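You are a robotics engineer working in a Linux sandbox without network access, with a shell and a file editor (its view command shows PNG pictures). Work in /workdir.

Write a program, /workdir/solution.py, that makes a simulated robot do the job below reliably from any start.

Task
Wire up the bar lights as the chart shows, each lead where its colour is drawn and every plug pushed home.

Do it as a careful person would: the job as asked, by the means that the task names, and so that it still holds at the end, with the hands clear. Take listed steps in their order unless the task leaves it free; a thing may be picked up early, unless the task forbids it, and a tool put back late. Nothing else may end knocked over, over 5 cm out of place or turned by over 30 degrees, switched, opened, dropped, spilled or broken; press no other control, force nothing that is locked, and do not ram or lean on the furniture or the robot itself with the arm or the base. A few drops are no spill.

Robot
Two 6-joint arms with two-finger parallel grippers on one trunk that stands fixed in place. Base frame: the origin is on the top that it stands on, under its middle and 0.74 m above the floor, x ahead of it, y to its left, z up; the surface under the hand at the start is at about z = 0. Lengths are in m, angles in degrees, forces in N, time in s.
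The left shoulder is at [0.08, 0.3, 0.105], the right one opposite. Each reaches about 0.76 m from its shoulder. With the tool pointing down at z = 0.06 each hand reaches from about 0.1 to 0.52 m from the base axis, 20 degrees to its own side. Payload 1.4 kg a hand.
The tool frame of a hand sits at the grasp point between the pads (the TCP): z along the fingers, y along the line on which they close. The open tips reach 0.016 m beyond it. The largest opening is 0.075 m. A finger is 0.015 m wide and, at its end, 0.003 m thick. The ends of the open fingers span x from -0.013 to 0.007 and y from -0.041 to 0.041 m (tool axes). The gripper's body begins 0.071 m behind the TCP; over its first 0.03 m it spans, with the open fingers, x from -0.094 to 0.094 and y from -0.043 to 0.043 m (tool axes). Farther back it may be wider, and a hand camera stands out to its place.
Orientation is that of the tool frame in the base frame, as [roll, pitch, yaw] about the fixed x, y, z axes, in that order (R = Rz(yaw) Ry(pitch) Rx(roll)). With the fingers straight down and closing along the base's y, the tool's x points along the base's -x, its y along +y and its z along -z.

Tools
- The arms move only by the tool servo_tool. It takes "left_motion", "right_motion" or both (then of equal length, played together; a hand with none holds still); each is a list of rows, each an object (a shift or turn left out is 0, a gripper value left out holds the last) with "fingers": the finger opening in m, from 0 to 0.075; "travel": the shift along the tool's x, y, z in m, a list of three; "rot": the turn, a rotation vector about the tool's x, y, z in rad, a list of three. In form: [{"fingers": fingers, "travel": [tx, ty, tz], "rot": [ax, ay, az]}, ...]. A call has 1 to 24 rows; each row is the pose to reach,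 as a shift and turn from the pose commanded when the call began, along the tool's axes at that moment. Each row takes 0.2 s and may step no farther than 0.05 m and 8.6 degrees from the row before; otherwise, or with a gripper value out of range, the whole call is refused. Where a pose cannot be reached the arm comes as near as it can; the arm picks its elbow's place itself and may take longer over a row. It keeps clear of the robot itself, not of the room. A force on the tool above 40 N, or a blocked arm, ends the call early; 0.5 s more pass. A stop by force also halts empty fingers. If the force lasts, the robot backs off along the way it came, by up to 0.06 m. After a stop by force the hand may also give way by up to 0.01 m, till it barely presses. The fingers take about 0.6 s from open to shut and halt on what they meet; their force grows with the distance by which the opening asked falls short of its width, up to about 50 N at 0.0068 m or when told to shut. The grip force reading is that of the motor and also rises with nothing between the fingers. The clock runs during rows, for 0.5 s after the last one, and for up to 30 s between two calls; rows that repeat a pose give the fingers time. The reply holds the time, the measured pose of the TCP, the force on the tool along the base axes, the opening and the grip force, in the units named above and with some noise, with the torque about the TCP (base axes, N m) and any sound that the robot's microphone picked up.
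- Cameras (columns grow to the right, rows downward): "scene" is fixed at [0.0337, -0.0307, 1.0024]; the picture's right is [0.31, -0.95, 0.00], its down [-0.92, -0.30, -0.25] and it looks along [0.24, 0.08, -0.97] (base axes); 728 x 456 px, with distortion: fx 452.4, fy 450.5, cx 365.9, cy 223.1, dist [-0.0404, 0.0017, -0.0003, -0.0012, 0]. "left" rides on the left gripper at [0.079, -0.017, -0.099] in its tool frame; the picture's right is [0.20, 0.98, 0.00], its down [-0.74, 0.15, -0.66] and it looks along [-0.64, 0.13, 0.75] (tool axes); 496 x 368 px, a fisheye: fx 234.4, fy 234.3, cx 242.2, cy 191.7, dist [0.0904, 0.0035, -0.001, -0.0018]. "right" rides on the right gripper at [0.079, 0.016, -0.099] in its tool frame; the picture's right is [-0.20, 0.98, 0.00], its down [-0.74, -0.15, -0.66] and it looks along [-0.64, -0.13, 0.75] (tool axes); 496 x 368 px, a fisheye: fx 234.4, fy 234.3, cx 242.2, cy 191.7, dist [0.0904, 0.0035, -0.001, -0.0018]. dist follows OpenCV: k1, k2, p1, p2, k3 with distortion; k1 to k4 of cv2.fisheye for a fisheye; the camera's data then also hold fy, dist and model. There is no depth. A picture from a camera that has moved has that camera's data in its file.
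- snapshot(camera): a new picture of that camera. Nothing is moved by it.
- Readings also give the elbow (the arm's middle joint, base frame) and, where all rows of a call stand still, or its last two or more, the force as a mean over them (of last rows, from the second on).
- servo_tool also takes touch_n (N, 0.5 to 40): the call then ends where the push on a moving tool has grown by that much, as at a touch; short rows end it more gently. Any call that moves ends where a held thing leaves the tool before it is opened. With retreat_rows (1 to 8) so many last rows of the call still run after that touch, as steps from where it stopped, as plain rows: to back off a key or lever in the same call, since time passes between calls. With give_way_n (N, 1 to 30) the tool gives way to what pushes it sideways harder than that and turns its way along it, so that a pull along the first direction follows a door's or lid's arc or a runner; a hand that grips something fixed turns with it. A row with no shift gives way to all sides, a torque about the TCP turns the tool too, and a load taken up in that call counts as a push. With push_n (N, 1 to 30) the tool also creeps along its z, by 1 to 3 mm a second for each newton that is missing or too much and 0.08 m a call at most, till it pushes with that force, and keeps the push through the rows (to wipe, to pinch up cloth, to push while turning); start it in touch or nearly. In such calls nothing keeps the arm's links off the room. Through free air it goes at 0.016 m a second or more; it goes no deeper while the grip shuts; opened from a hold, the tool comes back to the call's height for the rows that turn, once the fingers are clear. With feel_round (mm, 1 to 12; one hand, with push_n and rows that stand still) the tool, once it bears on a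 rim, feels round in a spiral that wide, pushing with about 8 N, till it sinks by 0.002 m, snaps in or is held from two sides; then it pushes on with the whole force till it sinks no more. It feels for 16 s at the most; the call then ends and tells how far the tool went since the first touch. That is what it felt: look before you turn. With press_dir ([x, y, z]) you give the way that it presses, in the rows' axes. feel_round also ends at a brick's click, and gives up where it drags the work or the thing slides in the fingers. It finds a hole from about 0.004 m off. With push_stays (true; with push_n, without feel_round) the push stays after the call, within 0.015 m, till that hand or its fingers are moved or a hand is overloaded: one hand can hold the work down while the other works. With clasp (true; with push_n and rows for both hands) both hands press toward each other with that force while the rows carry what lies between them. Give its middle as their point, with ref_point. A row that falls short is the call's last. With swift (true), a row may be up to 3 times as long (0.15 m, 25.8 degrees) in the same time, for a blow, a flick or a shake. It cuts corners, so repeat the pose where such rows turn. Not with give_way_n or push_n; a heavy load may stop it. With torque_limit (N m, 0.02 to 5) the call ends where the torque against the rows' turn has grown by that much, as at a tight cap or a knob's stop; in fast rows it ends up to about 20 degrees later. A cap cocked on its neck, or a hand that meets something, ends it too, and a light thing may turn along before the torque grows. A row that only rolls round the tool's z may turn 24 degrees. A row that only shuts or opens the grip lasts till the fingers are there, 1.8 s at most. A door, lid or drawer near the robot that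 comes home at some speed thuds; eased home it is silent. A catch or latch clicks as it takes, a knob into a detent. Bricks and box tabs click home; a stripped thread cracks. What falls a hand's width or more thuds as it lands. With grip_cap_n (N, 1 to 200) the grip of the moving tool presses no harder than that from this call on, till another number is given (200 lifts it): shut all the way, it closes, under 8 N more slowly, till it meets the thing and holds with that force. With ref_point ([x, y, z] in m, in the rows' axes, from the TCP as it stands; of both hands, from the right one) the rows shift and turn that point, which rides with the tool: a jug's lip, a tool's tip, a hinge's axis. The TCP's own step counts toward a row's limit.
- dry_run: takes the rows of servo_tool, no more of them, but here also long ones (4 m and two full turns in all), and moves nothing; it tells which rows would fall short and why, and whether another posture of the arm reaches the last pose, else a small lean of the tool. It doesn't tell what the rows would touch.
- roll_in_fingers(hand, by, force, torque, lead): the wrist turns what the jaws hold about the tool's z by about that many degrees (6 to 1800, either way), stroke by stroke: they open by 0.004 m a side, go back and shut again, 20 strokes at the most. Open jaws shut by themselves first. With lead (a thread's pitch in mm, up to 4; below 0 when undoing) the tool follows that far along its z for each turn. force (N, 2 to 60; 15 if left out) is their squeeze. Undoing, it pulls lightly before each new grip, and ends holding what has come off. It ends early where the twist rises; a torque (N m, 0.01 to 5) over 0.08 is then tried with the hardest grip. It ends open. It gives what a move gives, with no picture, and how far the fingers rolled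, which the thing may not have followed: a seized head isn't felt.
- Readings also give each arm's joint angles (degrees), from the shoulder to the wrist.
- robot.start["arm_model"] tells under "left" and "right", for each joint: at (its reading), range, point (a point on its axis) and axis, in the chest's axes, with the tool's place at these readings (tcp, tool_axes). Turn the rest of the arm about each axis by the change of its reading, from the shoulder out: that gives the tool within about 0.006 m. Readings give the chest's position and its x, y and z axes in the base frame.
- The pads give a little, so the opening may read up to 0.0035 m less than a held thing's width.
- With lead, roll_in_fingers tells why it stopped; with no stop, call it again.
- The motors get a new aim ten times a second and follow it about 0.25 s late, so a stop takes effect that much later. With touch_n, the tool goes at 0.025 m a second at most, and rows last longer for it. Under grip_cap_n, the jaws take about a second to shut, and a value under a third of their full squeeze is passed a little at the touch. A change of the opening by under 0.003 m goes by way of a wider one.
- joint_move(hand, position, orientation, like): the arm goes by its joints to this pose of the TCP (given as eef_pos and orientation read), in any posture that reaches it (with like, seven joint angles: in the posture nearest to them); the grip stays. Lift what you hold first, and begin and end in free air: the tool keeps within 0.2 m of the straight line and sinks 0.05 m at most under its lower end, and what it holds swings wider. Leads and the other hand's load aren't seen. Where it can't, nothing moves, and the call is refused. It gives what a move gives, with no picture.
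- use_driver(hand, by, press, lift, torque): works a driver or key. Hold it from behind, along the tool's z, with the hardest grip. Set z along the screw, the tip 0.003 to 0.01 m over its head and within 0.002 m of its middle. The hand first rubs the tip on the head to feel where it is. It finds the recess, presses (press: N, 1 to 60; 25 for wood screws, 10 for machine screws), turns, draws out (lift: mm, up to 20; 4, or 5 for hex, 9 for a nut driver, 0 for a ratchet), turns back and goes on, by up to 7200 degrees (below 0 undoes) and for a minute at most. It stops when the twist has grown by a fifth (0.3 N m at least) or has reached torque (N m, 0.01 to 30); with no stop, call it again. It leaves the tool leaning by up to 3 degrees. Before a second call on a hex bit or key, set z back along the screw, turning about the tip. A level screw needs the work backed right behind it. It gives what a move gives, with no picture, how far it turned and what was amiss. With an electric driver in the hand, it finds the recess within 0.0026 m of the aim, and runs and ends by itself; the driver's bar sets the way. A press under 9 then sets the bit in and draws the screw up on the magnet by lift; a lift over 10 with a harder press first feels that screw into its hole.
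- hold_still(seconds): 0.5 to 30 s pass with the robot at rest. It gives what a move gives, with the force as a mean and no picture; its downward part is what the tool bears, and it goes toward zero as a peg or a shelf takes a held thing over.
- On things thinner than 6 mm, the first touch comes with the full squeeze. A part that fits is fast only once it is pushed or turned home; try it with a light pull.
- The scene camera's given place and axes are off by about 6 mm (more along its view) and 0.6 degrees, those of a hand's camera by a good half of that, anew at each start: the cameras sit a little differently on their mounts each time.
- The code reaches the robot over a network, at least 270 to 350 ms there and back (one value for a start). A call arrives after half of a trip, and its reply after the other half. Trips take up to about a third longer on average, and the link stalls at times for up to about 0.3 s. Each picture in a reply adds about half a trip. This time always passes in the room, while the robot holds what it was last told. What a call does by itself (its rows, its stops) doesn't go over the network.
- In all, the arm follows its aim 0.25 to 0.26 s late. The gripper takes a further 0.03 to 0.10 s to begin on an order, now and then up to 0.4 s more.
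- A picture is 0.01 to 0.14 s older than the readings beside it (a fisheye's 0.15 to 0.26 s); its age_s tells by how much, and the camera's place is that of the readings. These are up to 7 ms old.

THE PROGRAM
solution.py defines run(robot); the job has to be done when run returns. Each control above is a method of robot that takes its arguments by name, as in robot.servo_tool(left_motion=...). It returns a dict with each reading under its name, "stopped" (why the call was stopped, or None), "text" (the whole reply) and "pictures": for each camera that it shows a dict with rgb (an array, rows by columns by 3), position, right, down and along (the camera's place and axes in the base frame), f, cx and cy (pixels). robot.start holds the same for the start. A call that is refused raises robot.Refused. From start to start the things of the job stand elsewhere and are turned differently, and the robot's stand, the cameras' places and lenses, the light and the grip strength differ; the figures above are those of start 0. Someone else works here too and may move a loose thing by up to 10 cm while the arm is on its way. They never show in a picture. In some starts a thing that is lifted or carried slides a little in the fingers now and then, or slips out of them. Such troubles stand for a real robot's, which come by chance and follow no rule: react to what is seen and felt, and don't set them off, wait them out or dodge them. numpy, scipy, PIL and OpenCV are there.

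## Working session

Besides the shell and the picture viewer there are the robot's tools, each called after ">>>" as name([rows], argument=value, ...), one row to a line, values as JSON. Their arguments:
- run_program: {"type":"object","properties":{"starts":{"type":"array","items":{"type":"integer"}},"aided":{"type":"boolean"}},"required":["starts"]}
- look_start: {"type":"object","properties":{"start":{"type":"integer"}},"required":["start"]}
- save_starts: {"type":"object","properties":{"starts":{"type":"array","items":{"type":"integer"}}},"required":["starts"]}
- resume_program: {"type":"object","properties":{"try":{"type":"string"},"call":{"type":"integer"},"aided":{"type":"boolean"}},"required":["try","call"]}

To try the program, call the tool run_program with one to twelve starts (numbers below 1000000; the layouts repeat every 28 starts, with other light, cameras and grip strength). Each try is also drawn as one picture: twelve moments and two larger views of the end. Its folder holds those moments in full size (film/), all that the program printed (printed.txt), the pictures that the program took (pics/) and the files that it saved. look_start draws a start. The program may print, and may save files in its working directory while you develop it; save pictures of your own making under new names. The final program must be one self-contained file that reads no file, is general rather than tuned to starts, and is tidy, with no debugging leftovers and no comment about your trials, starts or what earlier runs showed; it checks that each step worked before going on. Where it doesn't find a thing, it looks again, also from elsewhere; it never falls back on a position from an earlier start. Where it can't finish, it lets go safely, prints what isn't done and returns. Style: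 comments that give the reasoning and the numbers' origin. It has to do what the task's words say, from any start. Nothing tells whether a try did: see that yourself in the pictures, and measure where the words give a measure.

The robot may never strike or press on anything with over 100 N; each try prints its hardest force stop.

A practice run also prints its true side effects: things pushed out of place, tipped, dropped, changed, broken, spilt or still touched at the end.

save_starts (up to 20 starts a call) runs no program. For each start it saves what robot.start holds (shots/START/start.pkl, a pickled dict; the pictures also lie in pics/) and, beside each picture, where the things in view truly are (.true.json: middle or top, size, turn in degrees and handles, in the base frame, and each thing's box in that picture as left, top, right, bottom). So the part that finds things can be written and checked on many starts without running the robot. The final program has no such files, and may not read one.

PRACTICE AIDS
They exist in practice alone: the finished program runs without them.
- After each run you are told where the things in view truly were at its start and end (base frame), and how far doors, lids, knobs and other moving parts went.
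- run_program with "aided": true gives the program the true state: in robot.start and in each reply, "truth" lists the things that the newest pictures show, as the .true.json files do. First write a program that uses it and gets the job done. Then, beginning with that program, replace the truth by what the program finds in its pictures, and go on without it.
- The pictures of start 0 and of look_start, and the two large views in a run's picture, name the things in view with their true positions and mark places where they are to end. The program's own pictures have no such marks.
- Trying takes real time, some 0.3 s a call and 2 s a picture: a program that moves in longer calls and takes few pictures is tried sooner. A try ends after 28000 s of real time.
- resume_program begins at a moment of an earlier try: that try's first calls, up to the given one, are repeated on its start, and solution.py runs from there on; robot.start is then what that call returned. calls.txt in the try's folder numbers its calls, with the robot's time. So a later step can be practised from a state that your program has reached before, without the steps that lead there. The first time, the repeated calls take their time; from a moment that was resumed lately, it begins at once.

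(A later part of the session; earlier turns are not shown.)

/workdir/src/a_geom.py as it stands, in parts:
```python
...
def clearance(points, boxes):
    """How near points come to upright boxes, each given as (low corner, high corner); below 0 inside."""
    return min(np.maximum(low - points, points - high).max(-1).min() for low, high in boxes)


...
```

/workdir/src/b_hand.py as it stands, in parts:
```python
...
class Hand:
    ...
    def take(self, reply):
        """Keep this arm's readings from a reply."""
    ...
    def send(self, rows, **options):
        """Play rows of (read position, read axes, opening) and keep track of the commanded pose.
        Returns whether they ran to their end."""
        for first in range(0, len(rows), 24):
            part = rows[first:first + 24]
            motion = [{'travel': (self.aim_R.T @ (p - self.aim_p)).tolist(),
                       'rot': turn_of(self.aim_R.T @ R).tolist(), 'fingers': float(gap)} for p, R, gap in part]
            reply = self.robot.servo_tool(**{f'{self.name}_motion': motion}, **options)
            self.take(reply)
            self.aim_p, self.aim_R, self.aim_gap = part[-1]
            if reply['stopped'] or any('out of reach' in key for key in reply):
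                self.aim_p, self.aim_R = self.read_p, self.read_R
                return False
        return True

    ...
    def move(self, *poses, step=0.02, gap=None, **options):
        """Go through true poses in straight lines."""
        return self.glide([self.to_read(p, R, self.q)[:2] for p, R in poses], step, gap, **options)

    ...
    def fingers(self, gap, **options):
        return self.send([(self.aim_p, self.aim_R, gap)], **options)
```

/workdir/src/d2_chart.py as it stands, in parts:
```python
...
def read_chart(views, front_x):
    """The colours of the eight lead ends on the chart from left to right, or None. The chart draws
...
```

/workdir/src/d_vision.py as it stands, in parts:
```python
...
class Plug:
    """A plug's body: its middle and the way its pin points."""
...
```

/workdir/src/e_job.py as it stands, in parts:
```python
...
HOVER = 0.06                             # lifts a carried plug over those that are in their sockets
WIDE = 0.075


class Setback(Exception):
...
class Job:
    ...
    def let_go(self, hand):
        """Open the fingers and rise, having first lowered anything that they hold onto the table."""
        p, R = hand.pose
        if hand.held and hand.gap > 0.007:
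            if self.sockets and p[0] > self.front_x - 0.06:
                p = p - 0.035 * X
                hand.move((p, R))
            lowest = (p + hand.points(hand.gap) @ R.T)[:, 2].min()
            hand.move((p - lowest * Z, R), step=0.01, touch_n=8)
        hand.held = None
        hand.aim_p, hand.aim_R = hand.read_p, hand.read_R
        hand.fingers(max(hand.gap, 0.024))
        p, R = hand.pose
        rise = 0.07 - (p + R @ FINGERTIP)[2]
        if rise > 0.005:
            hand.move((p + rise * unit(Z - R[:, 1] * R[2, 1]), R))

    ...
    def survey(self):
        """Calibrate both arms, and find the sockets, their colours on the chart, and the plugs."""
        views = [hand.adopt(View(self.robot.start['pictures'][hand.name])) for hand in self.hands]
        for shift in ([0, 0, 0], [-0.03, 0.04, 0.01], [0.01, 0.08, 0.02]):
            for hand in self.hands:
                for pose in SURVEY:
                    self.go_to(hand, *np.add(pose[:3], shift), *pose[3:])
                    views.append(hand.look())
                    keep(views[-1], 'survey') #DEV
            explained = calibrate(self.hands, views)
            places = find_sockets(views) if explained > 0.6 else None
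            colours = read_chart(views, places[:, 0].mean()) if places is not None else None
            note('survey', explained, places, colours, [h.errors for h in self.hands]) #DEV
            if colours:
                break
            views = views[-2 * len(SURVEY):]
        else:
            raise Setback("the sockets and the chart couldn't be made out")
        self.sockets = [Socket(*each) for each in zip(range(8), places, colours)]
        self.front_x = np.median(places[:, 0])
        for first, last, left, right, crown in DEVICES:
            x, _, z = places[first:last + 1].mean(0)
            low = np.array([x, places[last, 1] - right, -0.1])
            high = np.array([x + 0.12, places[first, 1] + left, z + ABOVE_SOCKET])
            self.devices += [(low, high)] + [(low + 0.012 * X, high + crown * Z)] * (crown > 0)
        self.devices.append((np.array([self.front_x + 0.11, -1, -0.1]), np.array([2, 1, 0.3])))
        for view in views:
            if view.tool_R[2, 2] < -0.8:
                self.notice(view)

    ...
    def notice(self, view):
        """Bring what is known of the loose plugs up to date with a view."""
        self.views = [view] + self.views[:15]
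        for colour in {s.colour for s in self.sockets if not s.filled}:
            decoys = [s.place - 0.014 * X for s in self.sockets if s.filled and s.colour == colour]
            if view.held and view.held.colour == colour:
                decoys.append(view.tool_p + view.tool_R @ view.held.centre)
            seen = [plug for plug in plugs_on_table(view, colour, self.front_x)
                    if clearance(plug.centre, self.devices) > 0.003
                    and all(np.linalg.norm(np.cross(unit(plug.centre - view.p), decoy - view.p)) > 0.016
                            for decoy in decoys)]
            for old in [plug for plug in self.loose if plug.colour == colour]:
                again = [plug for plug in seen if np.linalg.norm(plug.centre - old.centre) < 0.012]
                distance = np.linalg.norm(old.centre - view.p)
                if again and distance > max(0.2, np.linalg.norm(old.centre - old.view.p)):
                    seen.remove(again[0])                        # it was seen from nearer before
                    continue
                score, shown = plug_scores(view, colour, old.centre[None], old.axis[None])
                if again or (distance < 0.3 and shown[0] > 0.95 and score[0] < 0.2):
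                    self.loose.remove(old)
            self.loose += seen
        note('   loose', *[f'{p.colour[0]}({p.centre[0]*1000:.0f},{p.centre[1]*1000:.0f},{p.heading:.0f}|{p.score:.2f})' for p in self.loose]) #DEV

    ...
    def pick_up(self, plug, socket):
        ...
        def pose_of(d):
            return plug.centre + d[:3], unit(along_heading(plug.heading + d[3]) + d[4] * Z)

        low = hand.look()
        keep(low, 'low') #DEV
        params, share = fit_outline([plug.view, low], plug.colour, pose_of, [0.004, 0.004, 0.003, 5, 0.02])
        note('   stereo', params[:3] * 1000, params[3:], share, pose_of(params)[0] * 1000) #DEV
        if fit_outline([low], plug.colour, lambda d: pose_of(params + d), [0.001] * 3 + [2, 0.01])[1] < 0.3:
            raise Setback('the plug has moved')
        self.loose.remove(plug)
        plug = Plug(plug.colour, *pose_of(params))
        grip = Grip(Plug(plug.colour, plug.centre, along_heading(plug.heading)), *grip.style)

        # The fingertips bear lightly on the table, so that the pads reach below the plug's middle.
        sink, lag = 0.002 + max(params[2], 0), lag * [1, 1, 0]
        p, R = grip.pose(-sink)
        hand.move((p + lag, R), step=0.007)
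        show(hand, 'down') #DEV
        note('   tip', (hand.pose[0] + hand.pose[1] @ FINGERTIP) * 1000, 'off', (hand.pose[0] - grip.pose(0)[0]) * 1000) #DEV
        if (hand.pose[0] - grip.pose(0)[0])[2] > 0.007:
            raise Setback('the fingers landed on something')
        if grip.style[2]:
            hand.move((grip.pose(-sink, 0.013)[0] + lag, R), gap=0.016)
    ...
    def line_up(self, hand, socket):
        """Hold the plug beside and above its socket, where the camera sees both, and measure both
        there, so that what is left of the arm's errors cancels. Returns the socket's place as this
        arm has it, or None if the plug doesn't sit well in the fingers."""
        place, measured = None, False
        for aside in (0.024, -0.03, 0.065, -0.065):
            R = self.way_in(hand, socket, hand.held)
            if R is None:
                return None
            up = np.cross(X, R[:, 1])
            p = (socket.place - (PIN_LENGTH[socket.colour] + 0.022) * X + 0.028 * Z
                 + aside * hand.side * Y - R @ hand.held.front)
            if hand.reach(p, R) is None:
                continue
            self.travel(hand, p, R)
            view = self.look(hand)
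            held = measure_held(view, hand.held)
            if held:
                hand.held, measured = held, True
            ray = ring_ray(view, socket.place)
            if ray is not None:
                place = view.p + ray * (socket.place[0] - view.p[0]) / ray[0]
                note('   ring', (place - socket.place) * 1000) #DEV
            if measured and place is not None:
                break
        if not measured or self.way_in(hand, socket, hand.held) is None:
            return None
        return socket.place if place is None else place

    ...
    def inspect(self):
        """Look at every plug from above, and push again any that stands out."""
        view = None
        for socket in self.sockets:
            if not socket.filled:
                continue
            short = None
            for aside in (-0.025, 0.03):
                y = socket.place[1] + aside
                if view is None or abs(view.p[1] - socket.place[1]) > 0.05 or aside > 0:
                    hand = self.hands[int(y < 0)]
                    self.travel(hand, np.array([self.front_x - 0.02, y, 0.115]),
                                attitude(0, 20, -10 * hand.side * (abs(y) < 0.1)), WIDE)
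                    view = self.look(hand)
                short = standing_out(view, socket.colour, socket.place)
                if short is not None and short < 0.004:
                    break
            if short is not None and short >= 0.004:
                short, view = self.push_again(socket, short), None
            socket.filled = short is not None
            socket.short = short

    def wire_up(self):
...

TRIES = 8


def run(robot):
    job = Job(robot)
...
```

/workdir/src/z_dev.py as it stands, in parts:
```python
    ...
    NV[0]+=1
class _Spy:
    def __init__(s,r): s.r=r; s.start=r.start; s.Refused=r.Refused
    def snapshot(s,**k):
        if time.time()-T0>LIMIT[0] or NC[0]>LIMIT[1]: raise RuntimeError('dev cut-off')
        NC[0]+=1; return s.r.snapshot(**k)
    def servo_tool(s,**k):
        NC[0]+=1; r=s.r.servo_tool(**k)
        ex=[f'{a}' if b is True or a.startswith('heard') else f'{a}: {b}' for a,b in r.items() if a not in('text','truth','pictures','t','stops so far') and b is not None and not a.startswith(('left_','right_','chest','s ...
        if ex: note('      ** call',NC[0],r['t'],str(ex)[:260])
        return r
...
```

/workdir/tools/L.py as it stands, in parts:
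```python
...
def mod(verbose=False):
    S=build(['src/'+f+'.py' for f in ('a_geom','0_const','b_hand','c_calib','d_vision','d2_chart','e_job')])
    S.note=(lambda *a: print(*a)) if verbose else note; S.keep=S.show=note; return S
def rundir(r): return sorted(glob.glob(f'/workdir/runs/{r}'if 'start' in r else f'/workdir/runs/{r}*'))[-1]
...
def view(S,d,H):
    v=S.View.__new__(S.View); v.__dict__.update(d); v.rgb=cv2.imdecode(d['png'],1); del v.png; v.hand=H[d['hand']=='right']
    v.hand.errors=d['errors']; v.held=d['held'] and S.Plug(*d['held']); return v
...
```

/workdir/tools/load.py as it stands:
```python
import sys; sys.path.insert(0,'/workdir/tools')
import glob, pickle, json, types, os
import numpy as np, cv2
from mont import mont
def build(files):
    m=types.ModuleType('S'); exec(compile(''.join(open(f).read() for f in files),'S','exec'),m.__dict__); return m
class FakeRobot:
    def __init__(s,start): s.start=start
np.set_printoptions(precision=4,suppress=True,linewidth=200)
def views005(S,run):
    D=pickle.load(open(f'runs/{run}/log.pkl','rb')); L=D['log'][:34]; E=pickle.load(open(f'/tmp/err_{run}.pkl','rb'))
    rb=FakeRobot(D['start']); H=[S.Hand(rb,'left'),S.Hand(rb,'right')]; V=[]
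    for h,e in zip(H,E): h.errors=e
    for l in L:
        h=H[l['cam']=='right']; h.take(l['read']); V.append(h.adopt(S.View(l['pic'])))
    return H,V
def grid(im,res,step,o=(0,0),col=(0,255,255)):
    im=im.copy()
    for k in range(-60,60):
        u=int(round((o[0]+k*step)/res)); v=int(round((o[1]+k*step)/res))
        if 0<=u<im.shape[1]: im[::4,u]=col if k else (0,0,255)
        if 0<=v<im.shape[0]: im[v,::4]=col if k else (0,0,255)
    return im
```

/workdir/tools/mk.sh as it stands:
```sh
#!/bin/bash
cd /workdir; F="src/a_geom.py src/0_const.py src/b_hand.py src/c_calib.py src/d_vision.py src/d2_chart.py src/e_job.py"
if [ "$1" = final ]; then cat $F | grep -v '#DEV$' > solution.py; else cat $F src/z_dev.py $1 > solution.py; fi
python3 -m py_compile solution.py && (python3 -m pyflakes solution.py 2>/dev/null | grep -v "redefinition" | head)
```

```bash
cd /workdir && grep -o "y(4[3-9][0-9],[^)]*)" runs/012_start14/log.txt runs/012_start0/log.txt | sort | uniq -c | sort -rn | head -20; grep -m1 -A9 "^survey" runs/012_start14/log.txt | cut -c1-100; python3 tools/stats.py runs/012*/log.txt; python3 - <<'E'
import re,numpy as np
for r in ('012_start0','012_start14'):
    L=open(f'/workdir/runs/{r}/log.txt').read().split('\n'); R={}
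    for l in L:
        if l.startswith('  grip'): h=l.split()[1]
        m=re.match(r'  (low|down|lifted) .*lag=\[(.*?)\]',l)
        if m: R.setdefault((h,m[1]),[]).append([float(x) for x in m[2].split()])
    for k,v in sorted(R.items()): v=np.array(v); print(r,k,len(v),v.mean(0).round(1),v.std(0).round(1),np.abs(v).max(0))
E
```

```text
    502 runs/012_start14/log.txt:y(447,-246,89|0.76)
      2 runs/012_start14/log.txt:y(430,-37,170|0.65)
      1 runs/012_start14/log.txt:y(442,-82,9|0.64)
      1 runs/012_start14/log.txt:y(437,-55,178|0.65)
      1 runs/012_start14/log.txt:y(434,-75,-179|0.64)
      1 runs/012_start14/log.txt:y(433,-150,159|0.64)
survey 0.871 [[ 0.45   0.24   0.037]
 [ 0.451  0.125  0.036]
 [ 0.45   0.009  0.037]
 [ 0.452 -0.043  0.036]
 [ 0.452 -0.095  0.036]
 [ 0.451 -0.147  0.035]
 [ 0.45  -0.274  0.036]
 [ 0.452 -0.4    0.034]] ['red', 'green', 'red', 'green', 'blue', 'yellow', 'yellow', 'blue'] [array
   loose
   loose r(405,-112,109|0.92) r(362,-126,108|0.91)
runs/012_start0/log.txt
  gap 196 med [11.5] p10 [11.2] p90 [11.7]
  hold left 49 med [-0.6  0.  -1.9 36.4] p10 [-1.7  0.  -3.6 34. ] p90 [ 0.5  0.  -0.4 37.2]
  hold right 142 med [-0.4  0.  -1.8 36.8] p10 [-1.7  0.  -3.5 34.7] p90 [ 0.6  0.  -0.3 38. ]
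  stereo dxyz,dh,tilt,share left 53 med [-0.2 -0.   0.3  0.2 -1.1 83.3  6.8] p10 [-1.8 -1.5 -2.2 -1.  -1.8 67.   4.3] p90 [ 2.   0.9  1.9  0.5  1.  88.3  8.4]
  stereo dxyz,dh,tilt,share right 145 med [ 0.   0.2  0.1 -0.3 -1.4 85.   6.6] p10 [-1.6 -0.3 -1.5 -0.7 -2.8 70.7  5. ] p90 [ 1.9  2.6  2.3  0.3  0.7 88.3  8.8]
  tipz, off, Fz left 50 med [1.8 0.1 0.3 1.9 3.5] p10 [ 1.1 -0.7 -1.   0.4  0.9] p90 [3.8 0.8 1.  3.5 6.8]
  tipz, off, Fz right 144 med [ 2.4  0.  -0.1  2.   1.9] p10 [ 1.  -0.8 -1.3  0.3  0.5] p90 [3.6 1.3 1.2 4.2 5.6]
  [("!! SETBACK the plug wouldn't go in", 41), ('!! SETBACK no place to lay the plug down', 26), ("!! SETBACK the plug isn't where it was", 2), ('!! SETBACK the fingers landed on something', 2), ('!! SETBACK no steady view of the plug', 1)]
  [('      ** call   ["stopped: stopped in row  (left hand): the force on the tool changed by as much as was asked; the commanded pose now lies on the row\'', 6), ('      ** call   ["stopped: stopped in row  (right hand): the force on the tool changed by as much as was asked; the commanded pose now lies on the row', 3), ("      ** call   ['stopped: stopped in row  (right hand): the force on the tool passed its limit at  N (the readings are from after the stop); the comm", 1)]
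runs/012_start14/log.txt
  gap 144 med [11.5] p10 [11.3] p90 [11.8]
  hold left 48 med [ 0.   0.  -2.2 37.2] p10 [-1.2  0.  -5.  36. ] p90 [ 0.6  0.  -1.3 38. ]
  hold right 76 med [-0.2  0.  -2.2 37.1] p10 [-1.5  0.  -4.3 34.1] p90 [ 0.8  0.  -0.5 38.1]
  stereo dxyz,dh,tilt,share left 57 med [ 1.9  0.5 -1.4  0.2 -1.7 80.   5.1] p10 [ 0.8 -3.  -3.3 -0.9 -2.3 70.   3.2] p90 [ 4.4  1.4 -0.6  0.4 -0.4 87.3  5.9]
  stereo dxyz,dh,tilt,share right 93 med [ 2.6  0.  -1.7 -0.3 -1.7 85.   4.8] p10 [ 0.3 -1.  -2.9 -0.7 -2.4 67.   3.6] p90 [ 4.4  2.2 -0.1  0.3  0.9 88.3  6.4]
  tipz, off, Fz left 55 med [ 0.9 -0.2 -0.5  2.4  1.6] p10 [ 0.  -1.1 -1.5  1.3  0.3] p90 [3.6 0.8 0.7 5.4 4.4]
  tipz, off, Fz right 88 med [ 0.8 -0.1  0.6  2.5  2. ] p10 [-0.5 -1.1 -0.8  0.4  0.7] p90 [3.1 0.7 1.4 4.8 5.6]
  [("!! SETBACK the plug wouldn't go in", 28), ('!! SETBACK no place to lay the plug down', 19), ('!! SETBACK no hand can get at the plug', 9), ('!! SETBACK the fingers landed on something', 6), ('!! SETBACK no steady view of the plug', 5), ("!! SETBACK the plug isn't where it was", 2), ("!! SETBACK the fingers didn't close on the plug's body alone", 2)]
  [('      ** call   ["stopped: stopped in row  (left hand): the force on the tool changed by as much as was asked; the commanded pose now lies on the row\'', 1), ('      ** call   ["stopped: stopped in row  (right hand): the force on the tool changed by as much as was asked; the commanded pose now lies on the row', 1)]
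012_start0 ('left', 'down') 53 [-1.   0.5 -4.9] [1.6 1.6 1.3] [5.6 4.6 8.5]
012_start0 ('left', 'lifted') 53 [ 0.4 -1.1  4.4] [1.4 1.1 3.3] [ 3.3  3.6 12.1]
012_start0 ('left', 'low') 53 [-0.9  0.6 -2.7] [1.3 1.4 3.2] [3.9 4.  7.6]
012_start0 ('right', 'down') 145 [-1.  -0.8 -5. ] [1.8 1.8 1.3] [10.6  6.8 10.4]
012_start0 ('right', 'lifted') 143 [0.3 0.5 2. ] [1.4 1.1 2.6] [ 5.9  3.3 10.8]
012_start0 ('right', 'low') 145 [-0.9 -0.7 -4. ] [1.4 1.3 2.6] [ 6.9  4.7 11.4]
012_start14 ('left', 'down') 57 [-1.   1.5 -5.2] [1.2 1.5 1.7] [ 3.4  5.7 10.2]
012_start14 ('left', 'lifted') 54 [ 0.1 -0.1  2.3] [1.1 1.2 3.1] [ 3.7  3.  11.9]
012_start14 ('left', 'low') 57 [-1.1  1.  -4.2] [1.2 1.4 3.3] [ 2.9  5.4 11.5]
012_start14 ('right', 'down') 93 [ 0.  -1.3 -4.8] [2.5 1.5 1.9] [19.2  5.6 10.6]
012_start14 ('right', 'lifted') 88 [0.6 0.6 3.4] [0.9 1.1 3.3] [ 2.5  4.1 11.3]
012_start14 ('right', 'low') 93 [-0.1 -0.9 -3.1] [1.7 1.3 3.2] [12.   5.2 10.5]
```

```bash
cd /workdir && grep -rhi "reach" runs/*/log.txt runs/*/printed.txt 2>/dev/null | sed 's/[0-9.]\+/N/g' | cut -c1-420 | sort | uniq -c | sort -rn | head; grep -rh -i "commanded" runs/*/printed.txt runs/*/log.txt | sed 's/[0-9.]\+/N/g' | cut -c1-400 | sort | uniq -c | sort -rn | head; grep -n "\*\* call" runs/012_start14/log.txt | cut -c1-200; ls runs/00[2-9]* | head -60
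```

```text
      3 zN     t=N p=[N  N  N] lag=[N N N] [N N N] F=[-N  N -N] gap=N g=N ['left hand out of reach, approached as far as the arm can: row N (row N: joint N at its end (N is at the shoulder); short by N m and N degrees)']
      1 zN         t=N p=[N  N  N] lag=[N N N] [N N N] F=[-N  N -N] gap=N g=N ['left hand out of reach, approached as far as the arm can: row N (row N: joint N at its end (N is at the shoulder); short by N m and N degrees)']
      1 z-N    t=N p=[N  N  N] lag=[N N N] [N N N] F=[-N  N   N] gap=N g=N ['left hand out of reach, approached as far as the arm can: row N (row N: joint N at its end (N is at the shoulder); short by N m and N degrees)']
      1 z-N    t=N p=[N  N   N] lag=[N N N] [N N N] F=[ N -N  N ] gap=N g=N ['left hand out of reach, approached as far as the arm can: row N (row N: joint N at its end (N is at the shoulder); short by N m and N degrees)']
      1 z-N    t=N p=[N   N  N] lag=[N N N] [N N N] F=[ N  N -N] gap=N g=N ['left hand out of reach, approached as far as the arm can: row N (row N: joint N at its end (N is at the shoulder); short by N m and N degrees)']
      1 z-N    t=N p=[N   N   N] lag=[N N N] [N N N] F=[-N  N  N] gap=N g=N ['left hand out of reach, approached as far as the arm can: row N (row N: joint N at its end (N is at the shoulder); short by N m and N degrees)']
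      1 right hand out of reach, approached as far as the arm can: row N (row N: joint N at its end (N is at the shoulder); short by N m and N degrees)
      1 lift       t=N p=[N  N  N] lag=[N N N] [N N N] F=[-N -N -N] gap=N g=N ['left hand out of reach, approached as far as the arm can: row N (row N: joint N, N at its end (N is at the shoulder); short by N m and N degrees)']
      1 left hand would fall short: row N (row N: joint N at its end (N is at the shoulder); short by N m and N degrees; no clear posture reaches the last pose from here)
      1 left hand out of reach, approached as far as the arm can: row N (row N: joint N at its end (N is at the shoulder); short by N m and N degrees)
      7       ** call N N ["stopped: stopped in row N (left hand): the force on the tool changed by as much as was asked; the commanded pose now lies on the row's line, as far along as the tool got"]
      4       ** call N N ["stopped: stopped in row N (right hand): the force on the tool changed by as much as was asked; the commanded pose now lies on the row's line, as far along as the tool got"]
      1 open       t=N p=[N  N  N] lag=[N N N] [N N N] F=[ N -N   N] gap=N g=N ['stopped: stopped in row N (left hand): the arm was blocked (hand on something outside); the commanded pose is now the measured one', 'stops so far: N', 'stopped in row N (left hand): the arm was blocked (hand on something outside); the commanded pose is now the measured one']
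      1       ** call N N ['stopped: stopped in row N (right hand): the force on the tool passed its limit at N N (the readings are from after the stop); the commanded pose is now the measured one']
1135:      ** call 797 1353.0 ["stopped: stopped in row 2 (left hand): the force on the tool changed by as much as was asked; the commanded pose now lies on the row's line, as far along as the tool go
2585:      ** call 1798 3257.4 ["stopped: stopped in row 7 (right hand): the force on the tool changed by as much as was asked; the commanded pose now lies on the row's line, as far along as the tool 
runs/002_start1:
pics

runs/004_start0:
calls.txt
film
film.png
pics
printed.txt
solution.py

runs/005_start0:
calls.txt
film
film.png
log.pkl
pics
printed.txt
solution.py

runs/005_start1:
calls.txt
film
film.png
log.pkl
pics
printed.txt
solution.py

runs/006_start0:
calls.txt
film
film.png
log.pkl
log.txt
pics
printed.txt
solution.py

runs/007_start0:
calls.txt
film
film.png
log.pkl
log.txt
pics
printed.txt
solution.py

runs/008_start0:
calls.txt
film
film.png
log.pkl
log.txt
pics
printed.txt
solution.py

runs/009_start0:
```

```bash
cd /workdir && cat > tools/ed.py <<'E'
def sub(f,a,b,n=1):
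    f='/workdir/src/'+f+'.py'; s=open(f).read(); assert s.count(a)>=1,(f,a); assert n==0 or s.count(a)==1,('many',a); open(f,'w').write(s.replace(a,b))
E
PYTHONPATH=tools python3 - <<'E'
from ed import sub
sub('e_job','''            hand.move((p - lowest * Z, R), step=0.01, touch_n=8)
        hand.held = None
        hand.aim_p, hand.aim_R = hand.read_p, hand.read_R
''','''            hand.move((p - max(lowest - 0.002, 0) * Z, R), step=0.01)
        hand.held = None
''')
sub('e_job','''        hand.held = None
        hand.aim_p, hand.aim_R = hand.read_p, hand.read_R
        hand.fingers(0.026)''','''        hand.held = None
        hand.fingers(0.026)''')
sub('e_job',"colours = read_chart(views, places[:, 0].mean()) if places is not None else None","ahead = [view for view in views if view.tool_R[0, 2] > 0.85]\n            colours = read_chart(ahead, places[:, 0].mean()) if places is not None else None")
sub('e_job',"if clearance(plug.centre, self.devices) > 0.003","if clearance(plug.centre, self.devices) > 0.0045")
sub('e_job','''        plug = Plug(plug.colour, *pose_of(params))
''','''        params[4] *= abs(params[4]) > 0.07                       # a smaller tilt is within the fit's error
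        plug = Plug(plug.colour, *pose_of(params))
''')
sub('e_job',"sink, lag = 0.002 + max(params[2], 0), lag * [1, 1, 0]","sink = 0.001 + max(params[2], 0)")
sub('e_job',"            up = np.cross(X, R[:, 1])\n            p = (socket.place","            p = (socket.place")
sub('e_job',"            socket.short = short\n","")
sub('e_job',"\n\nTRIES = 8\n","")
sub('e_job',"WIDE = 0.075\n","WIDE = 0.075\nTRIES = 6                                # for each socket\n")
sub('b_hand','''            self.take(reply)
''','''            self.take(reply)
            jlog(self, part, reply) #DEV
''')
sub('z_dev','class _Spy:','''JL=open('joints.pkl','wb')
def jlog(h,part,r): pickle.dump(dict(hand=h.name,call=NC[0],rows=part,q=h.q,read=(h.read_p,h.read_R),force=h.force,stopped=r['stopped'],held=bool(h.held),t=r['t']),JL); JL.flush()
class _Spy:''')
E
sed -i 's/S.keep=S.show=note/S.keep=S.show=S.jlog=note/' tools/L.py; tools/mk.sh
```

```text
(no output)
```

>>> run_program(starts=[0,14])

```text
start 0: the program crashed; ended at 543 s after 322 calls; force stops 0; side effects: bl green lead b is still touched; picture: runs/013_start0/film.png
truly, at the start (base frame, m): red lead middle [0.38, -0.183, 0.002]; red plug middle [0.317, -0.052, 0.007], turned -176.0 degrees; red plug middle [0.356, -0.028, 0.007], turned 95.0 degrees; green lead middle [0.226, 0.167, 0.002]; green plug middle [0.238, 0.012, 0.007], turned -180.0 degrees; green plug middle [0.283, 0.022, 0.007], turned 18.0 degrees; yellow lead middle [0.393, 0.276, 0.002]; yellow plug middle [0.368, 0.132, 0.007], turned 150.0 degrees; yellow plug middle [0.413, 0.12, 0.007], turned 112.0 degrees; blue lead middle [0.221, -0.208, 0.002]; blue plug middle [0.184, -0.058, 0.007], turned 177.0 degrees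; blue plug middle [0.23, -0.054, 0.007], turned 12.0 degrees; wiring chart middle [0.678, 0.002, 0.133], turned -89.0 degrees
truly, at the end (base frame, m): red lead middle [0.308, 0.116, 0.013]; red plug middle [0.436, 0.108, 0.04], turned 88.0 degrees; red plug middle [0.409, 0.048, 0.007], turned 102.0 degrees; green lead middle [0.188, 0.194, 0.015]; green plug middle [0.216, 0.018, 0.007], turned 29.0 degrees; green plug middle [0.353, 0.162, 0.064], turned -148.0 degrees; yellow lead middle [0.299, -0.104, 0.016]; yellow plug middle [0.436, -0.048, 0.04], turned 92.0 degrees; yellow plug middle [0.436, -0.175, 0.04], turned -92.0 degrees; blue lead middle [0.211, -0.207, 0.002]; blue plug middle [0.172, -0.06, 0.006], turned 11.0 degrees; blue plug middle [0.185, -0.058, 0.007], turned 12.0 degrees; wiring chart middle [0.678, 0.002, 0.133], turned -89.0 degrees
Trying again: the plug didn't stay in the socket.
Trying again: the plug isn't where it was.
Trying again: the plug isn't where it was.
Trying again: the plug isn't where it was laid.
Traceback (most recent call last):
  File "solution.py", line 1464, in run
    try: _run(_Spy(robot))
         ~~~~^^^^^^^^^^^^^
  File "solution.py", line 1422, in run
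    job.wire_up()
    ~~~~~~~~~~~^^
  File "solution.py", line 1407, in wire_up
    self.next_step(colours)
    ~~~~~~~~~~~~~~^^^^^^^^^
  File "solution.py", line 1368, in next_step
    self.connect(plug, socket)
    ~~~~~~~~~~~~^^^^^^^^^^^^^^
  File "solution.py", line 1337, in connect
    plug = self.lay_down(hand, socket)
  File "solution.py", line 1205, in lay_down
    self.look(hand)
    ~~~~~~~~~^^^^^^
  File "solution.py", line 998, in look
    view = hand.look()
  File "solution.py", line 260, in look
    view = View(self.robot.snapshot(camera=self.name)['pictures'][self.name])
                ~~~~~~~~~~~~~~~~~~~^^^^^^^^^^^^^^^^^^
  File "solution.py", line 1454, in snapshot
    if time.time()-T0>LIMIT[0] or NC[0]>LIMIT[1]: raise RuntimeError('dev cut-off')
                                                  ^^^^^^^^^^^^^^^^^^^^^^^^^^^^^^^^^
RuntimeError: dev cut-off

start 14: the program crashed; ended at 540 s after 302 calls; force stops 0; side effects: none; picture: runs/013_start14/film.png
truly, at the start (base frame, m): red lead middle [0.396, -0.268, 0.002]; red plug middle [0.363, -0.126, 0.007], turned 172.0 degrees; red plug middle [0.406, -0.111, 0.007], turned 82.0 degrees; green lead middle [0.198, 0.179, 0.002]; green plug middle [0.196, 0.023, 0.007], turned 175.0 degrees; green plug middle [0.242, 0.029, 0.007], turned 12.0 degrees; yellow lead middle [0.338, 0.161, 0.002]; yellow plug middle [0.342, 0.007, 0.007], turned -175.0 degrees; yellow plug middle [0.387, 0.015, 0.007], turned 47.0 degrees; blue lead middle [0.191, -0.319, 0.002]; blue plug middle [0.2, -0.166, 0.007], turned 160.0 degrees; blue plug middle [0.245, -0.175, 0.007], turned -5.0 degrees; wiring chart middle [0.669, -0.065, 0.133], turned -89.0 degrees
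truly, at the end (base frame, m): red lead middle [0.4, -0.138, 0.035]; red plug middle [0.34, -0.081, 0.007], turned 2.0 degrees; red plug middle [0.435, 0.007, 0.04], turned -86.0 degrees; green lead middle [0.197, 0.178, 0.002]; green plug middle [0.196, 0.023, 0.007], turned 92.0 degrees; green plug middle [0.24, 0.028, 0.007], turned 178.0 degrees; yellow lead middle [0.28, -0.1, 0.004]; yellow plug middle [0.313, 0.048, 0.007], turned -41.0 degrees; yellow plug middle [0.374, 0.018, 0.007], turned 145.0 degrees; blue lead middle [0.19, -0.319, 0.002]; blue plug middle [0.196, -0.166, 0.007], turned 135.0 degrees; blue plug middle [0.245, -0.175, 0.007], turned 6.0 degrees; wiring chart middle [0.669, -0.065, 0.133], turned -89.0 degrees
Trying again: no steady view of the plug.
Trying again: the fingers didn't close on the plug's body alone.
Trying again: the plug isn't where it was laid.
Trying again: no place to lay the plug down.
Traceback (most recent call last):
  File "solution.py", line 1407, in wire_up
    self.next_step(colours)
    ~~~~~~~~~~~~~~^^^^^^^^^
  File "solution.py", line 1368, in next_step
    self.connect(plug, socket)
    ~~~~~~~~~~~~^^^^^^^^^^^^^^
  File "solution.py", line 1337, in connect
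    plug = self.lay_down(hand, socket)
  File "solution.py", line 1200, in lay_down
    p, R = self.choose_spot(hand, socket)
           ~~~~~~~~~~~~~~~~^^^^^^^^^^^^^^
  File "solution.py", line 1195, in choose_spot
    raise Setback('no place to lay the plug down')
<run_path>.Setback: no place to lay the plug down

During handling of the above exception, another exception occurred:

Traceback (most recent call last):
  File "solution.py", line 1464, in run
    try: _run(_Spy(robot))
         ~~~~^^^^^^^^^^^^^
  File "solution.py", line 1422, in run
    job.wire_up()
    ~~~~~~~~~~~^^
  File "solution.py", line 1413, in wire_up
    self.look(self.working)
    ~~~~~~~~~^^^^^^^^^^^^^^
  File "solution.py", line 998, in look
    view = hand.look()
  File "solution.py", line 260, in look
    view = View(self.robot.snapshot(camera=self.name)['pictures'][self.name])
                ~~~~~~~~~~~~~~~~~~~^^^^^^^^^^^^^^^^^^
  File "solution.py", line 1454, in snapshot
    if time.time()-T0>LIMIT[0] or NC[0]>LIMIT[1]: raise RuntimeError('dev cut-off')
                                                  ^^^^^^^^^^^^^^^^^^^^^^^^^^^^^^^^^
RuntimeError: dev cut-off
```

```bash
cd /workdir; rm -rf runs/013*/pics; grep -v "^   loose" runs/013_start0/log.txt | grep -v "^  low\|^  down\|^  lifted" | cut -c1-170 | head -230
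```

```text
chart Counter({('red', 'green', 'red', 'green', 'blue', 'yellow', 'yellow', 'blue'): 282, ('red', 'green', 'red', 'red', 'green', 'blue', 'yellow', 'yellow'): 0, ('red', 
survey 0.896 [[ 0.45   0.34   0.04 ]
 [ 0.45   0.224  0.039]
 [ 0.45   0.107  0.039]
 [ 0.45   0.055  0.04 ]
 [ 0.448  0.003  0.041]
 [ 0.449 -0.049  0.04 ]
 [ 0.449 -0.175  0.04 ]
 [ 0.449 -0.3    0.04 ]] ('red', 'green', 'red', 'green', 'blue', 'yellow', 'yellow', 'blue') [array([ 0.   , -0.003, -0.004, -0.039, -0.003,  0.037, -0.001, -0.001, -0.0
== socket 6 from the left (yellow) try 1 plug [0.366 0.131 0.006] -106.717 socket [ 0.449 -0.049  0.04 ]
  grip left (-0.01, 35.0, 0, 0, 0.03) 0.1
  [view 18 l look c=40] [368.  146.9  77.1]
  grip left (-0.01, 35.0, 0, 0, 0.03) 0.0
  [view 19 l low c=42] [369.  141.8  35.8]
   stereo [0.6 2.2 1.6] [0.405 0.002] 0.783 [365.8 129.8   8.1]
   tip [369.  138.6   1.3] off [ 0.329 -0.732 -0.315]
  shut    t=77.6 c=44 p=[365.4 143.6  17.7] lag=[ 3.  -0.2 -5. ] F=[-1.2  0.   2.6] gap=0.0113
   hold [-0.901  0.     0.633] 35.043
  [view 20 l look c=47] [389.6 -25.7  77.2]
   held fit [0.208 0.361 0.398] [-2.4  0.1] 0.375
   held refit [-3.4  1.5  0.2] [-3.  -0.1] 0.5
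  [view 21 l look c=49] [393.4 -77.5  77.2]
   held fit [-0.057 -0.032  0.002] [ 0.16  -0.119] 0.375
   held refit [-1.9  0.8 -0.2] [ 1.6 -0.1] 0.375
  [view 22 l look c=51] [392.3  14.2  73.4]
   held fit [0.053 0.097 0.132] [-0.282 -0.044] 0.375
   held refit [-0.187  0.072  0.137] [-0.788 -0.072] 0.375
   ring [0.  1.5 0.6]
    near 0.016 [18.2 -1.7  1. ]
    near 0.011 [14.2  0.4  0.4]
    near 0.006 [ 4.8 -1.  -0.1]
    near 0.002 [ 1.5  0.8 -0.9]
    touch [-2.9 -0.1 -1.4] [ 0.5 -4.1  1.3]
    6N [-6.9 -0.7 -1. ] [-11.    2.6  -0.7] False
    push 12 [ 0.34  -1.032 -1.219] [-15.1   4.2  -1.1] False [ 0.046 -0.044  0.239]
      ** call 59 100.5 ['heard']
    push 17 [-5.1 -1.4 -1.9] [-14.1  -4.6   2.8] False [-0.333 -0.919  0.941]
    push 22 [-6.6 -1.7 -1.8] [-29.8  10.8  -2.3] False [-0.432 -1.214  1.188]
    push 27 [-7.9 -2.4 -2.5] [-29.8   4.7  -2.6] False [-0.436 -1.411  1.392]
    eased [ 0.218  0.207 -0.415] [-6.9  6.6 -3.1] False
  [view 23 l look c=66] [423.5 -45.9 109.9]
   standing out yellow 0.88 0.408 [ 0.592 -1.331  0.001] 0.433
  [view 24 l look c=68] [393.9  50.6 119.5]
  [view 25 l look c=70] [258.6  50.3 129.2]
  [view 26 l look c=72] [241.2 250.4 129.6]
  [view 27 l look c=74] [399.4 269.1 121.1]
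  [view 28 l look c=76] [332.4 421.  126.9]
  [view 29 l look c=78] [339.3 160.4 120.3]
== socket 7 from the left (yellow) try 2 plug [0.435 0.108 0.006] -59.059 socket [ 0.449 -0.175  0.04 ]
  grip left (-0.013000000000000001, 35.0, 12, -18, 0.021) 1.33
  [view 30 l look c=80] [413.6 120.9  79. ]
  grip left (-0.013000000000000001, 35.0, 12, 0, 0.021) 0.73
  [view 31 l look c=82] [412.  113.9  77.9]
  grip left (-0.013000000000000001, 35.0, 12, 0, 0.021) 0.86
  [view 32 l low c=84] [421.2 118.6  37.9]
   stereo [ 3.4 -2.1 -2.4] [0.06  0.041] 0.467 [438.5 104.8   4.1]
   tip [433.2 116.4   2.4] off [-0.1 -0.2  1.9]
  shut    t=138.4 c=87 p=[429.1 118.3  18.1] lag=[-0.7  1.3 -5.9] F=[-2.5  1.1  2.7] gap=0.0115
   hold [ 2.1  0.  -4.2] 35.568
  [view 33 l look c=90] [ 384.3 -145.5   83.6]
   held fit [1.259 1.004 0.293] [-0.845  0.071] 0.125
   held refit [-2.9  3.2  0. ] [5.4 0. ] 0.125
  [view 34 l look c=92] [ 385.9 -199.    82.5]
   held fit [-0.776 -0.726 -0.482] [-0.646  0.123] 0.0
   held refit [-2.4  3.8  0. ] [4.2 0. ] 0.125
  [view 35 l look c=94] [ 386.6 -106.6   77.4]
   held fit [0.293 0.372 0.347] [ 0.848 -0.14 ] 0.5
   ring [0.  1.5 0.7]
    near 0.016 [16.3 -1.8  1.5]
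    near 0.011 [12.  -0.5  0.4]
    near 0.006 [ 5.8 -0.5 -0.5]
    near 0.002 [ 2.6  0.9 -1.7]
    touch [-8.5 -1.5 -0.8] [-1.1  0.6 -0.1]
    6N [-11.3  -2.1  -1.3] [-2.9 -4.9  1.9] False
    push 12 [-3.8 -3.6 -1.2] [-14.7   2.8  -1.1] False [ 0.142 -0.643  0.761]
      ** call 102 161.6 ['stopped: stopped in row 2 (left hand): the arm was blocked; the commanded pose is now the measured one']
    eased [ 1.1 -3.5  1.2] [-3.5  3.5 -0.8] False
      ** call 104 164.5 ["left hand out of reach, approached as far as the arm can: row 1 (row 1: the arm can't take that pose from this posture; short by 0.0 m and 4.0 d
  [view 36 l look c=107] [ 426.7 -155.8  114.9]
   standing out yellow 0.42 5.787 [-0.787 -0.483 -0.01 ] 0.133
!! SETBACK the plug didn't stay in the socket
  [view 37 l look c=109] [ 426.7 -155.8  115. ]
== socket 7 from the left (yellow) try 3 plug [ 0.419 -0.198  0.006] -51.914 socket [ 0.449 -0.175  0.04 ]
  grip right (0.004, 20, 12, 0, 0.021) 2.62
  [view 38 r look c=112] [ 407.3 -211.3   79.1]
  grip right (-0.01, 35.0, 0, 0, 0.03) 2.44
  [view 39 r look c=114] [ 405.8 -189.9   75.4]
  grip right (0.004, 20, 12, 0, 0.021) 2.33
  [view 40 r look c=116] [ 407.6 -215.5   76.7]
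  grip right (0.004, 20, 12, 0, 0.021) 2.51
  [view 41 r low c=118] [ 415.1 -208.1   35.5]
   stereo [ 1.3 -1.  -2.3] [0.048 0.026] 0.65 [ 417.2 -201.     4.2]
   tip [ 421.3 -203.4    2.9] off [0.8 0.2 2.4]
  shut    t=204.1 c=121 p=[ 417.5 -206.5   18.7] lag=[-1.   1.2 -3.1] F=[-0.8 -0.7  2.9] gap=0.0116
   hold [-14.7   0.   -5.3] 20.29
  spot [ 0.309 -0.22   0.006] 0.0 0.34
  [view 42 r look c=124] [ 315.1 -220.5   78.1]
  spot [ 0.309 -0.22   0.006] 0.0 0.29
  laid    t=215.2 c=125 p=[ 315.4 -221.5   20.4] lag=[-1.8  1.6 -1.3] F=[-4.1  0.4  3.5] gap=0.0115
  [view 43 r look c=128] [ 315.7 -220.5   78. ]
  grip right (-0.01, 35.0, 0, 0, 0.03) 0.0
  [view 44 r look c=130] [ 308.9 -235.4   76.4]
  grip right (-0.01, 35.0, 0, 0, 0.03) 0.0
  [view 45 r low c=132] [ 310.5 -240.9   33.9]
   stereo [-4.   5.6  4.6] [-1.18  -0.005] 0.867 [ 314.  -247.1   11.1]
   tip [ 309.8 -242.2    2.4] off [ 1.7 -2.8 -2.3]
  shut    t=226.9 c=134 p=[ 305.2 -240.9   18.7] lag=[-1.2  3.3 -3.9] F=[0.3 0.9 3.4] gap=0.0113
   hold [-4.   0.   2.5] 36.068
  [view 46 r look c=137] [ 389.7 -199.5   71.6]
   held fit [0. 0. 0.] [0. 0.] 0.0
   held refit [-9.1  4.9 -0.2] [-6.7 -0.1] 0.25
  [view 47 r look c=139] [ 390.6 -147.9   72.8]
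   held fit [ 1.6  1.3 -0.3] [-1.141 -0.079] 0.125
   held refit [-9.   4.5  0. ] [0.053 0.   ] 0.125
  [view 48 r look c=141] [ 393.7 -240.9   73.6]
   held fit [-0.41 -0.13 -0.25] [0.225 0.082] 0.375
   held refit [-2.4  0.7  0. ] [ 1.495 -0.003] 0.375
   ring [ 0.    -0.766  0.234]
  [view 49 r look c=143] [ 392.7 -113.    73.5]
   held fit [-0.648 -0.414 -0.056] [1.147 0.111] 0.375
   held refit [-3.6  0.5  0.1] [ 2.9 -0. ] 0.375
   ring [0.    0.034 0.516]
  spot [ 0.309 -0.14   0.006] 0.0 0.3
  [view 50 r look c=145] [ 302.8 -141.9   71.4]
  spot [ 0.309 -0.14   0.006] 0.0 0.25
  laid    t=246.8 c=146 p=[ 306.4 -137.7   18.1] lag=[-7.8 -2.3 -6.1] F=[0.7 1.6 6.1] gap=0.0113
  [view 51 r look c=149] [ 299.7 -139.6   70.7]
  grip right (-0.013000000000000001, 35.0, 0, -18, 0.021) 1.26
  [view 52 r look c=151] [ 322.7 -154.1   73.7]
  grip right (-0.013000000000000001, 35.0, 0, 0, 0.03) 0.15
  [view 53 r look c=153] [ 325.  -156.1   73.7]
  grip right (-0.013000000000000001, 35.0, 0, 0, 0.03) 0.15
  [view 54 r low c=155] [ 324.3 -153.3   32. ]
   stereo [-2.8  0.2  1.9] [0.798 0.017] 0.7 [ 337.3 -151.6    8.4]
   tip [ 325.5 -153.6    1.2] off [ 0.998 -0.286 -0.652]
  shut    t=260.7 c=157 p=[ 321.5 -154.    17.9] lag=[-2.   0.2 -1.4] F=[ 1.1 -0.1  1.4] gap=0.0116
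   hold [1.8 0.  0.5] 35.405
  [view 55 r look c=160] [ 384.8 -200.    74.2]
   held fit [0. 0. 0.] [0. 0.] 0.0
   held refit [-9.3  4.4 -0.1] [-11.5  -0. ] 0.25
  [view 56 r look c=162] [ 387.  -145.9   74.9]
   held fit [ 1.183  1.18  -0.565] [-1.036 -0.144] 0.125
   held refit [-9.1  5.1 -0.3] [ 4.3 -0.1] 0.125
  [view 57 r look c=164] [ 388.2 -237.9   73.8]
   held fit [-0.457 -0.079 -0.391] [-0.207  0.028] 0.5
   ring [ 0.    -0.557  0.27 ]
    near 0.016 [17.3  1.9  3.2]
    near 0.011 [12.4  1.7  3.5]
    near 0.006 [ 3.5 -0.9 -0.5]
    near 0.002 [ 1.051 -1.467 -0.647]
    touch [-3.7  0.2 -0.1] [-4. -1.  0.]
    6N [-7.6  0.1 -0.6] [-9.1  0.5  1.3] False
      ** call 171 279.8 ['heard']
    push 12 [-3.8 -0.4 -1.3] [-12.6   0.5   2.3] False [-0.082 -0.992 -0.237]
      ** call 172 281.6 ['stopped: stopped in row 2 (right hand): the arm was blocked; the commanded pose is now the measured one']
    eased [-0.787  0.391  0.068] [3.4 2.  0.6] False
  [view 58 r look c=177] [ 422.3 -175.   110.7]
   standing out yellow 0.57 -0.135 [3.1 0.3 0.1] 0.267
== socket 3 from the left (red) try 1 plug [ 0.356 -0.027  0.006] 119.253 socket [0.45  0.107 0.039]
  grip right (-0.01, 35.0, -12, -18, 0.021) 1.27
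  [view 59 r look c=179] [350.5 -42.3  82.6]
!! SETBACK the plug isn't where it was
  [view 60 r look c=181] [350.4 -42.3  82.5]
== socket 3 from the left (red) try 2 plug [ 0.318 -0.051  0.006] 120.409 socket [0.45  0.107 0.039]
  grip right (-0.013000000000000001, 20, 0, 180, 0.021) 1.7
  [view 61 r look c=183] [314.2 -41.6  77.9]
  grip right (-0.01, 20, 0, 180, 0.03) 1.4
  [view 62 r low c=185] [314.7 -44.3  37.2]
   stereo [0.1 1.  1.8] [0.44  0.005] 0.7 [315.1 -54.3   8.3]
   tip [311.5 -47.2   2.2] off [ 1.2 -1.6  0.4]
  shut    t=310.6 c=187 p=[306.1 -50.8  19. ] lag=[-1.4  1.3 -6.8] F=[-0.5  0.7  2.6] gap=0.0117
   hold [-4.   0.   1.8] -160.004
  spot [0.349 0.04  0.006] -90.0 0.34
  [view 63 r look c=190] [352.4  30.2  78.4]
  spot [0.349 0.06  0.006] -90.0 0.39
  laid    t=324.1 c=191 p=[354.5  54.2  19.2] lag=[-5.2 -1.6 -4.1] F=[0.8 0.9 0.9] gap=0.0117
  [view 64 r look c=194] [354.9  53.9  75.1]
  grip right (-0.01, 20, 0, 180, 0.03) 1.43
  [view 65 r look c=196] [354.   56.   79.3]
  grip right (-0.01, 20, 0, 180, 0.03) 1.43
  [view 66 r low c=198] [357.8  57.2  38.9]
   stereo [-4.1  1.8  6.1] [-0.725  0.042] 0.633 [356.3  53.4  12.6]
   tip [350.6  53.9   1.6] off [ 3.4 -2.4 -4.5]
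  shut    t=338.8 c=200 p=[349.5  51.6  18.1] lag=[-8.9  1.2 -7.4] F=[1.7 0.1 2.6] gap=0.0115
   hold [-7.   0.   6.2] -158.596
  spot [0.349 0.1   0.006] -90.0 0.27
  [view 67 r look c=203] [353.4  92.5  74.7]
  spot [0.349 0.1   0.006] -90.0 0.25
  laid    t=351.3 c=204 p=[354.8  95.5  17.9] lag=[-5.6 -1.3 -7.9] F=[-0.6 -0.6  3.3] gap=0.0115
  [view 68 r look c=207] [355.2  96.4  69.7]
  grip right (-0.01, 20, 0, 180, 0.03) 1.45
  [view 69 r look c=209] [352.8  94.8  79.7]
  grip right (-0.01, 20, 0, 180, 0.03) 1.45
  [view 70 r low c=211] [355.6  97.2  39.5]
   stereo [-7.   1.1  9. ] [-0.024  0.032] 0.517 [352.8  95.6  15.5]
   tip [349.   94.2   1.3] off [ 5.6 -2.  -7.7]
  shut    t=366.2 c=213 p=[348.2  90.8  18. ] lag=[-10.    2.6  -7.8] F=[1.9 2.4 3.6] gap=0.0117
   hold [-9.3  0.   8.8] -158.456
  spot [0.349 0.14  0.006] -90.0 0.29
  [view 71 r look c=216] [353.7 134.7  70.6]
  spot [0.349 0.14  0.006] -90.0 0.27
  laid    t=378.4 c=217 p=[351.9 133.2  18.2] lag=[ -2.5   2.8 -11.5] F=[-3.8 -3.8  0.4] gap=0.0117
  [view 72 r look c=220] [355.1 135.5  67.7]
  grip left (-0.01, 35.0, 0, 18, 0.03) 0.5
  [view 73 l look c=223] [374.2 142.3  81.8]
  grip left (-0.01, 35.0, 0, 18, 0.03) 0.4
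  [view 74 l low c=225] [372.7 144.2  39.9]
   stereo [1.7 2.2 1.8] [ 0.356 -0.008] 0.75 [352.3 141.    8.3]
   tip [362.5 148.2   2.1] off [ 3.8 -0.4  0.3]
  shut    t=397.1 c=227 p=[359.  153.5  17.9] lag=[-14.6   6.   -9.6] F=[1.5 0.3 2.5] gap=0.0118
   hold [0.138 0.    0.552] 34.83
  [view 75 l look c=230] [403.8 126.3  81.3]
   held fit [0.233 0.207 0.089] [ 0.076 -0.121] 0.5
  [view 76 l look c=232] [403.   72.5  80.3]
   held fit [-0.138 -0.066  0.054] [ 0.076 -0.128] 0.5
  [view 77 l look c=234] [403.  166.2  78.9]
   held fit [ 0.094  0.043 -0.04 ] [ 0.618 -0.12 ] 0.375
   held refit [0.132 0.499 0.149] [ 2.9 -0.1] 0.5
   ring [0.    0.75  0.452]
    near 0.016 [ 3.9  3.7 -2.8]
    near 0.011 [-0.4  4.  -3. ]
    near 0.006 [2.5 2.1 1.3]
    near 0.002 [ 0.9 -0.1  1.6]
    touch [-2.4 -0.7  1.3] [-4.1  0.9 -0.4]
    6N [-6.2 -0.6  0.7] [-11.4   2.7   0.6] False
      ** call 241 419.2 ['heard']
    push 12 [-2.4 -0.7 -0.4] [-11.2  -1.3   3. ] False [1.  2.  0.3]
    push 17 [-3.4 -0.9 -0.9] [-23.1   4.4   1.5] False [1.3 1.7 0.6]
    push 22 [-4.5 -1.1 -1.2] [-30.1   6.1  -1. ] False [1.3 1.6 0.6]
      ** call 244 423.4 ['stopped: stopped in row 2 (left hand): the arm was blocked; the commanded pose is now the measured one']
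```

View /workdir/runs/013_start0/film.png

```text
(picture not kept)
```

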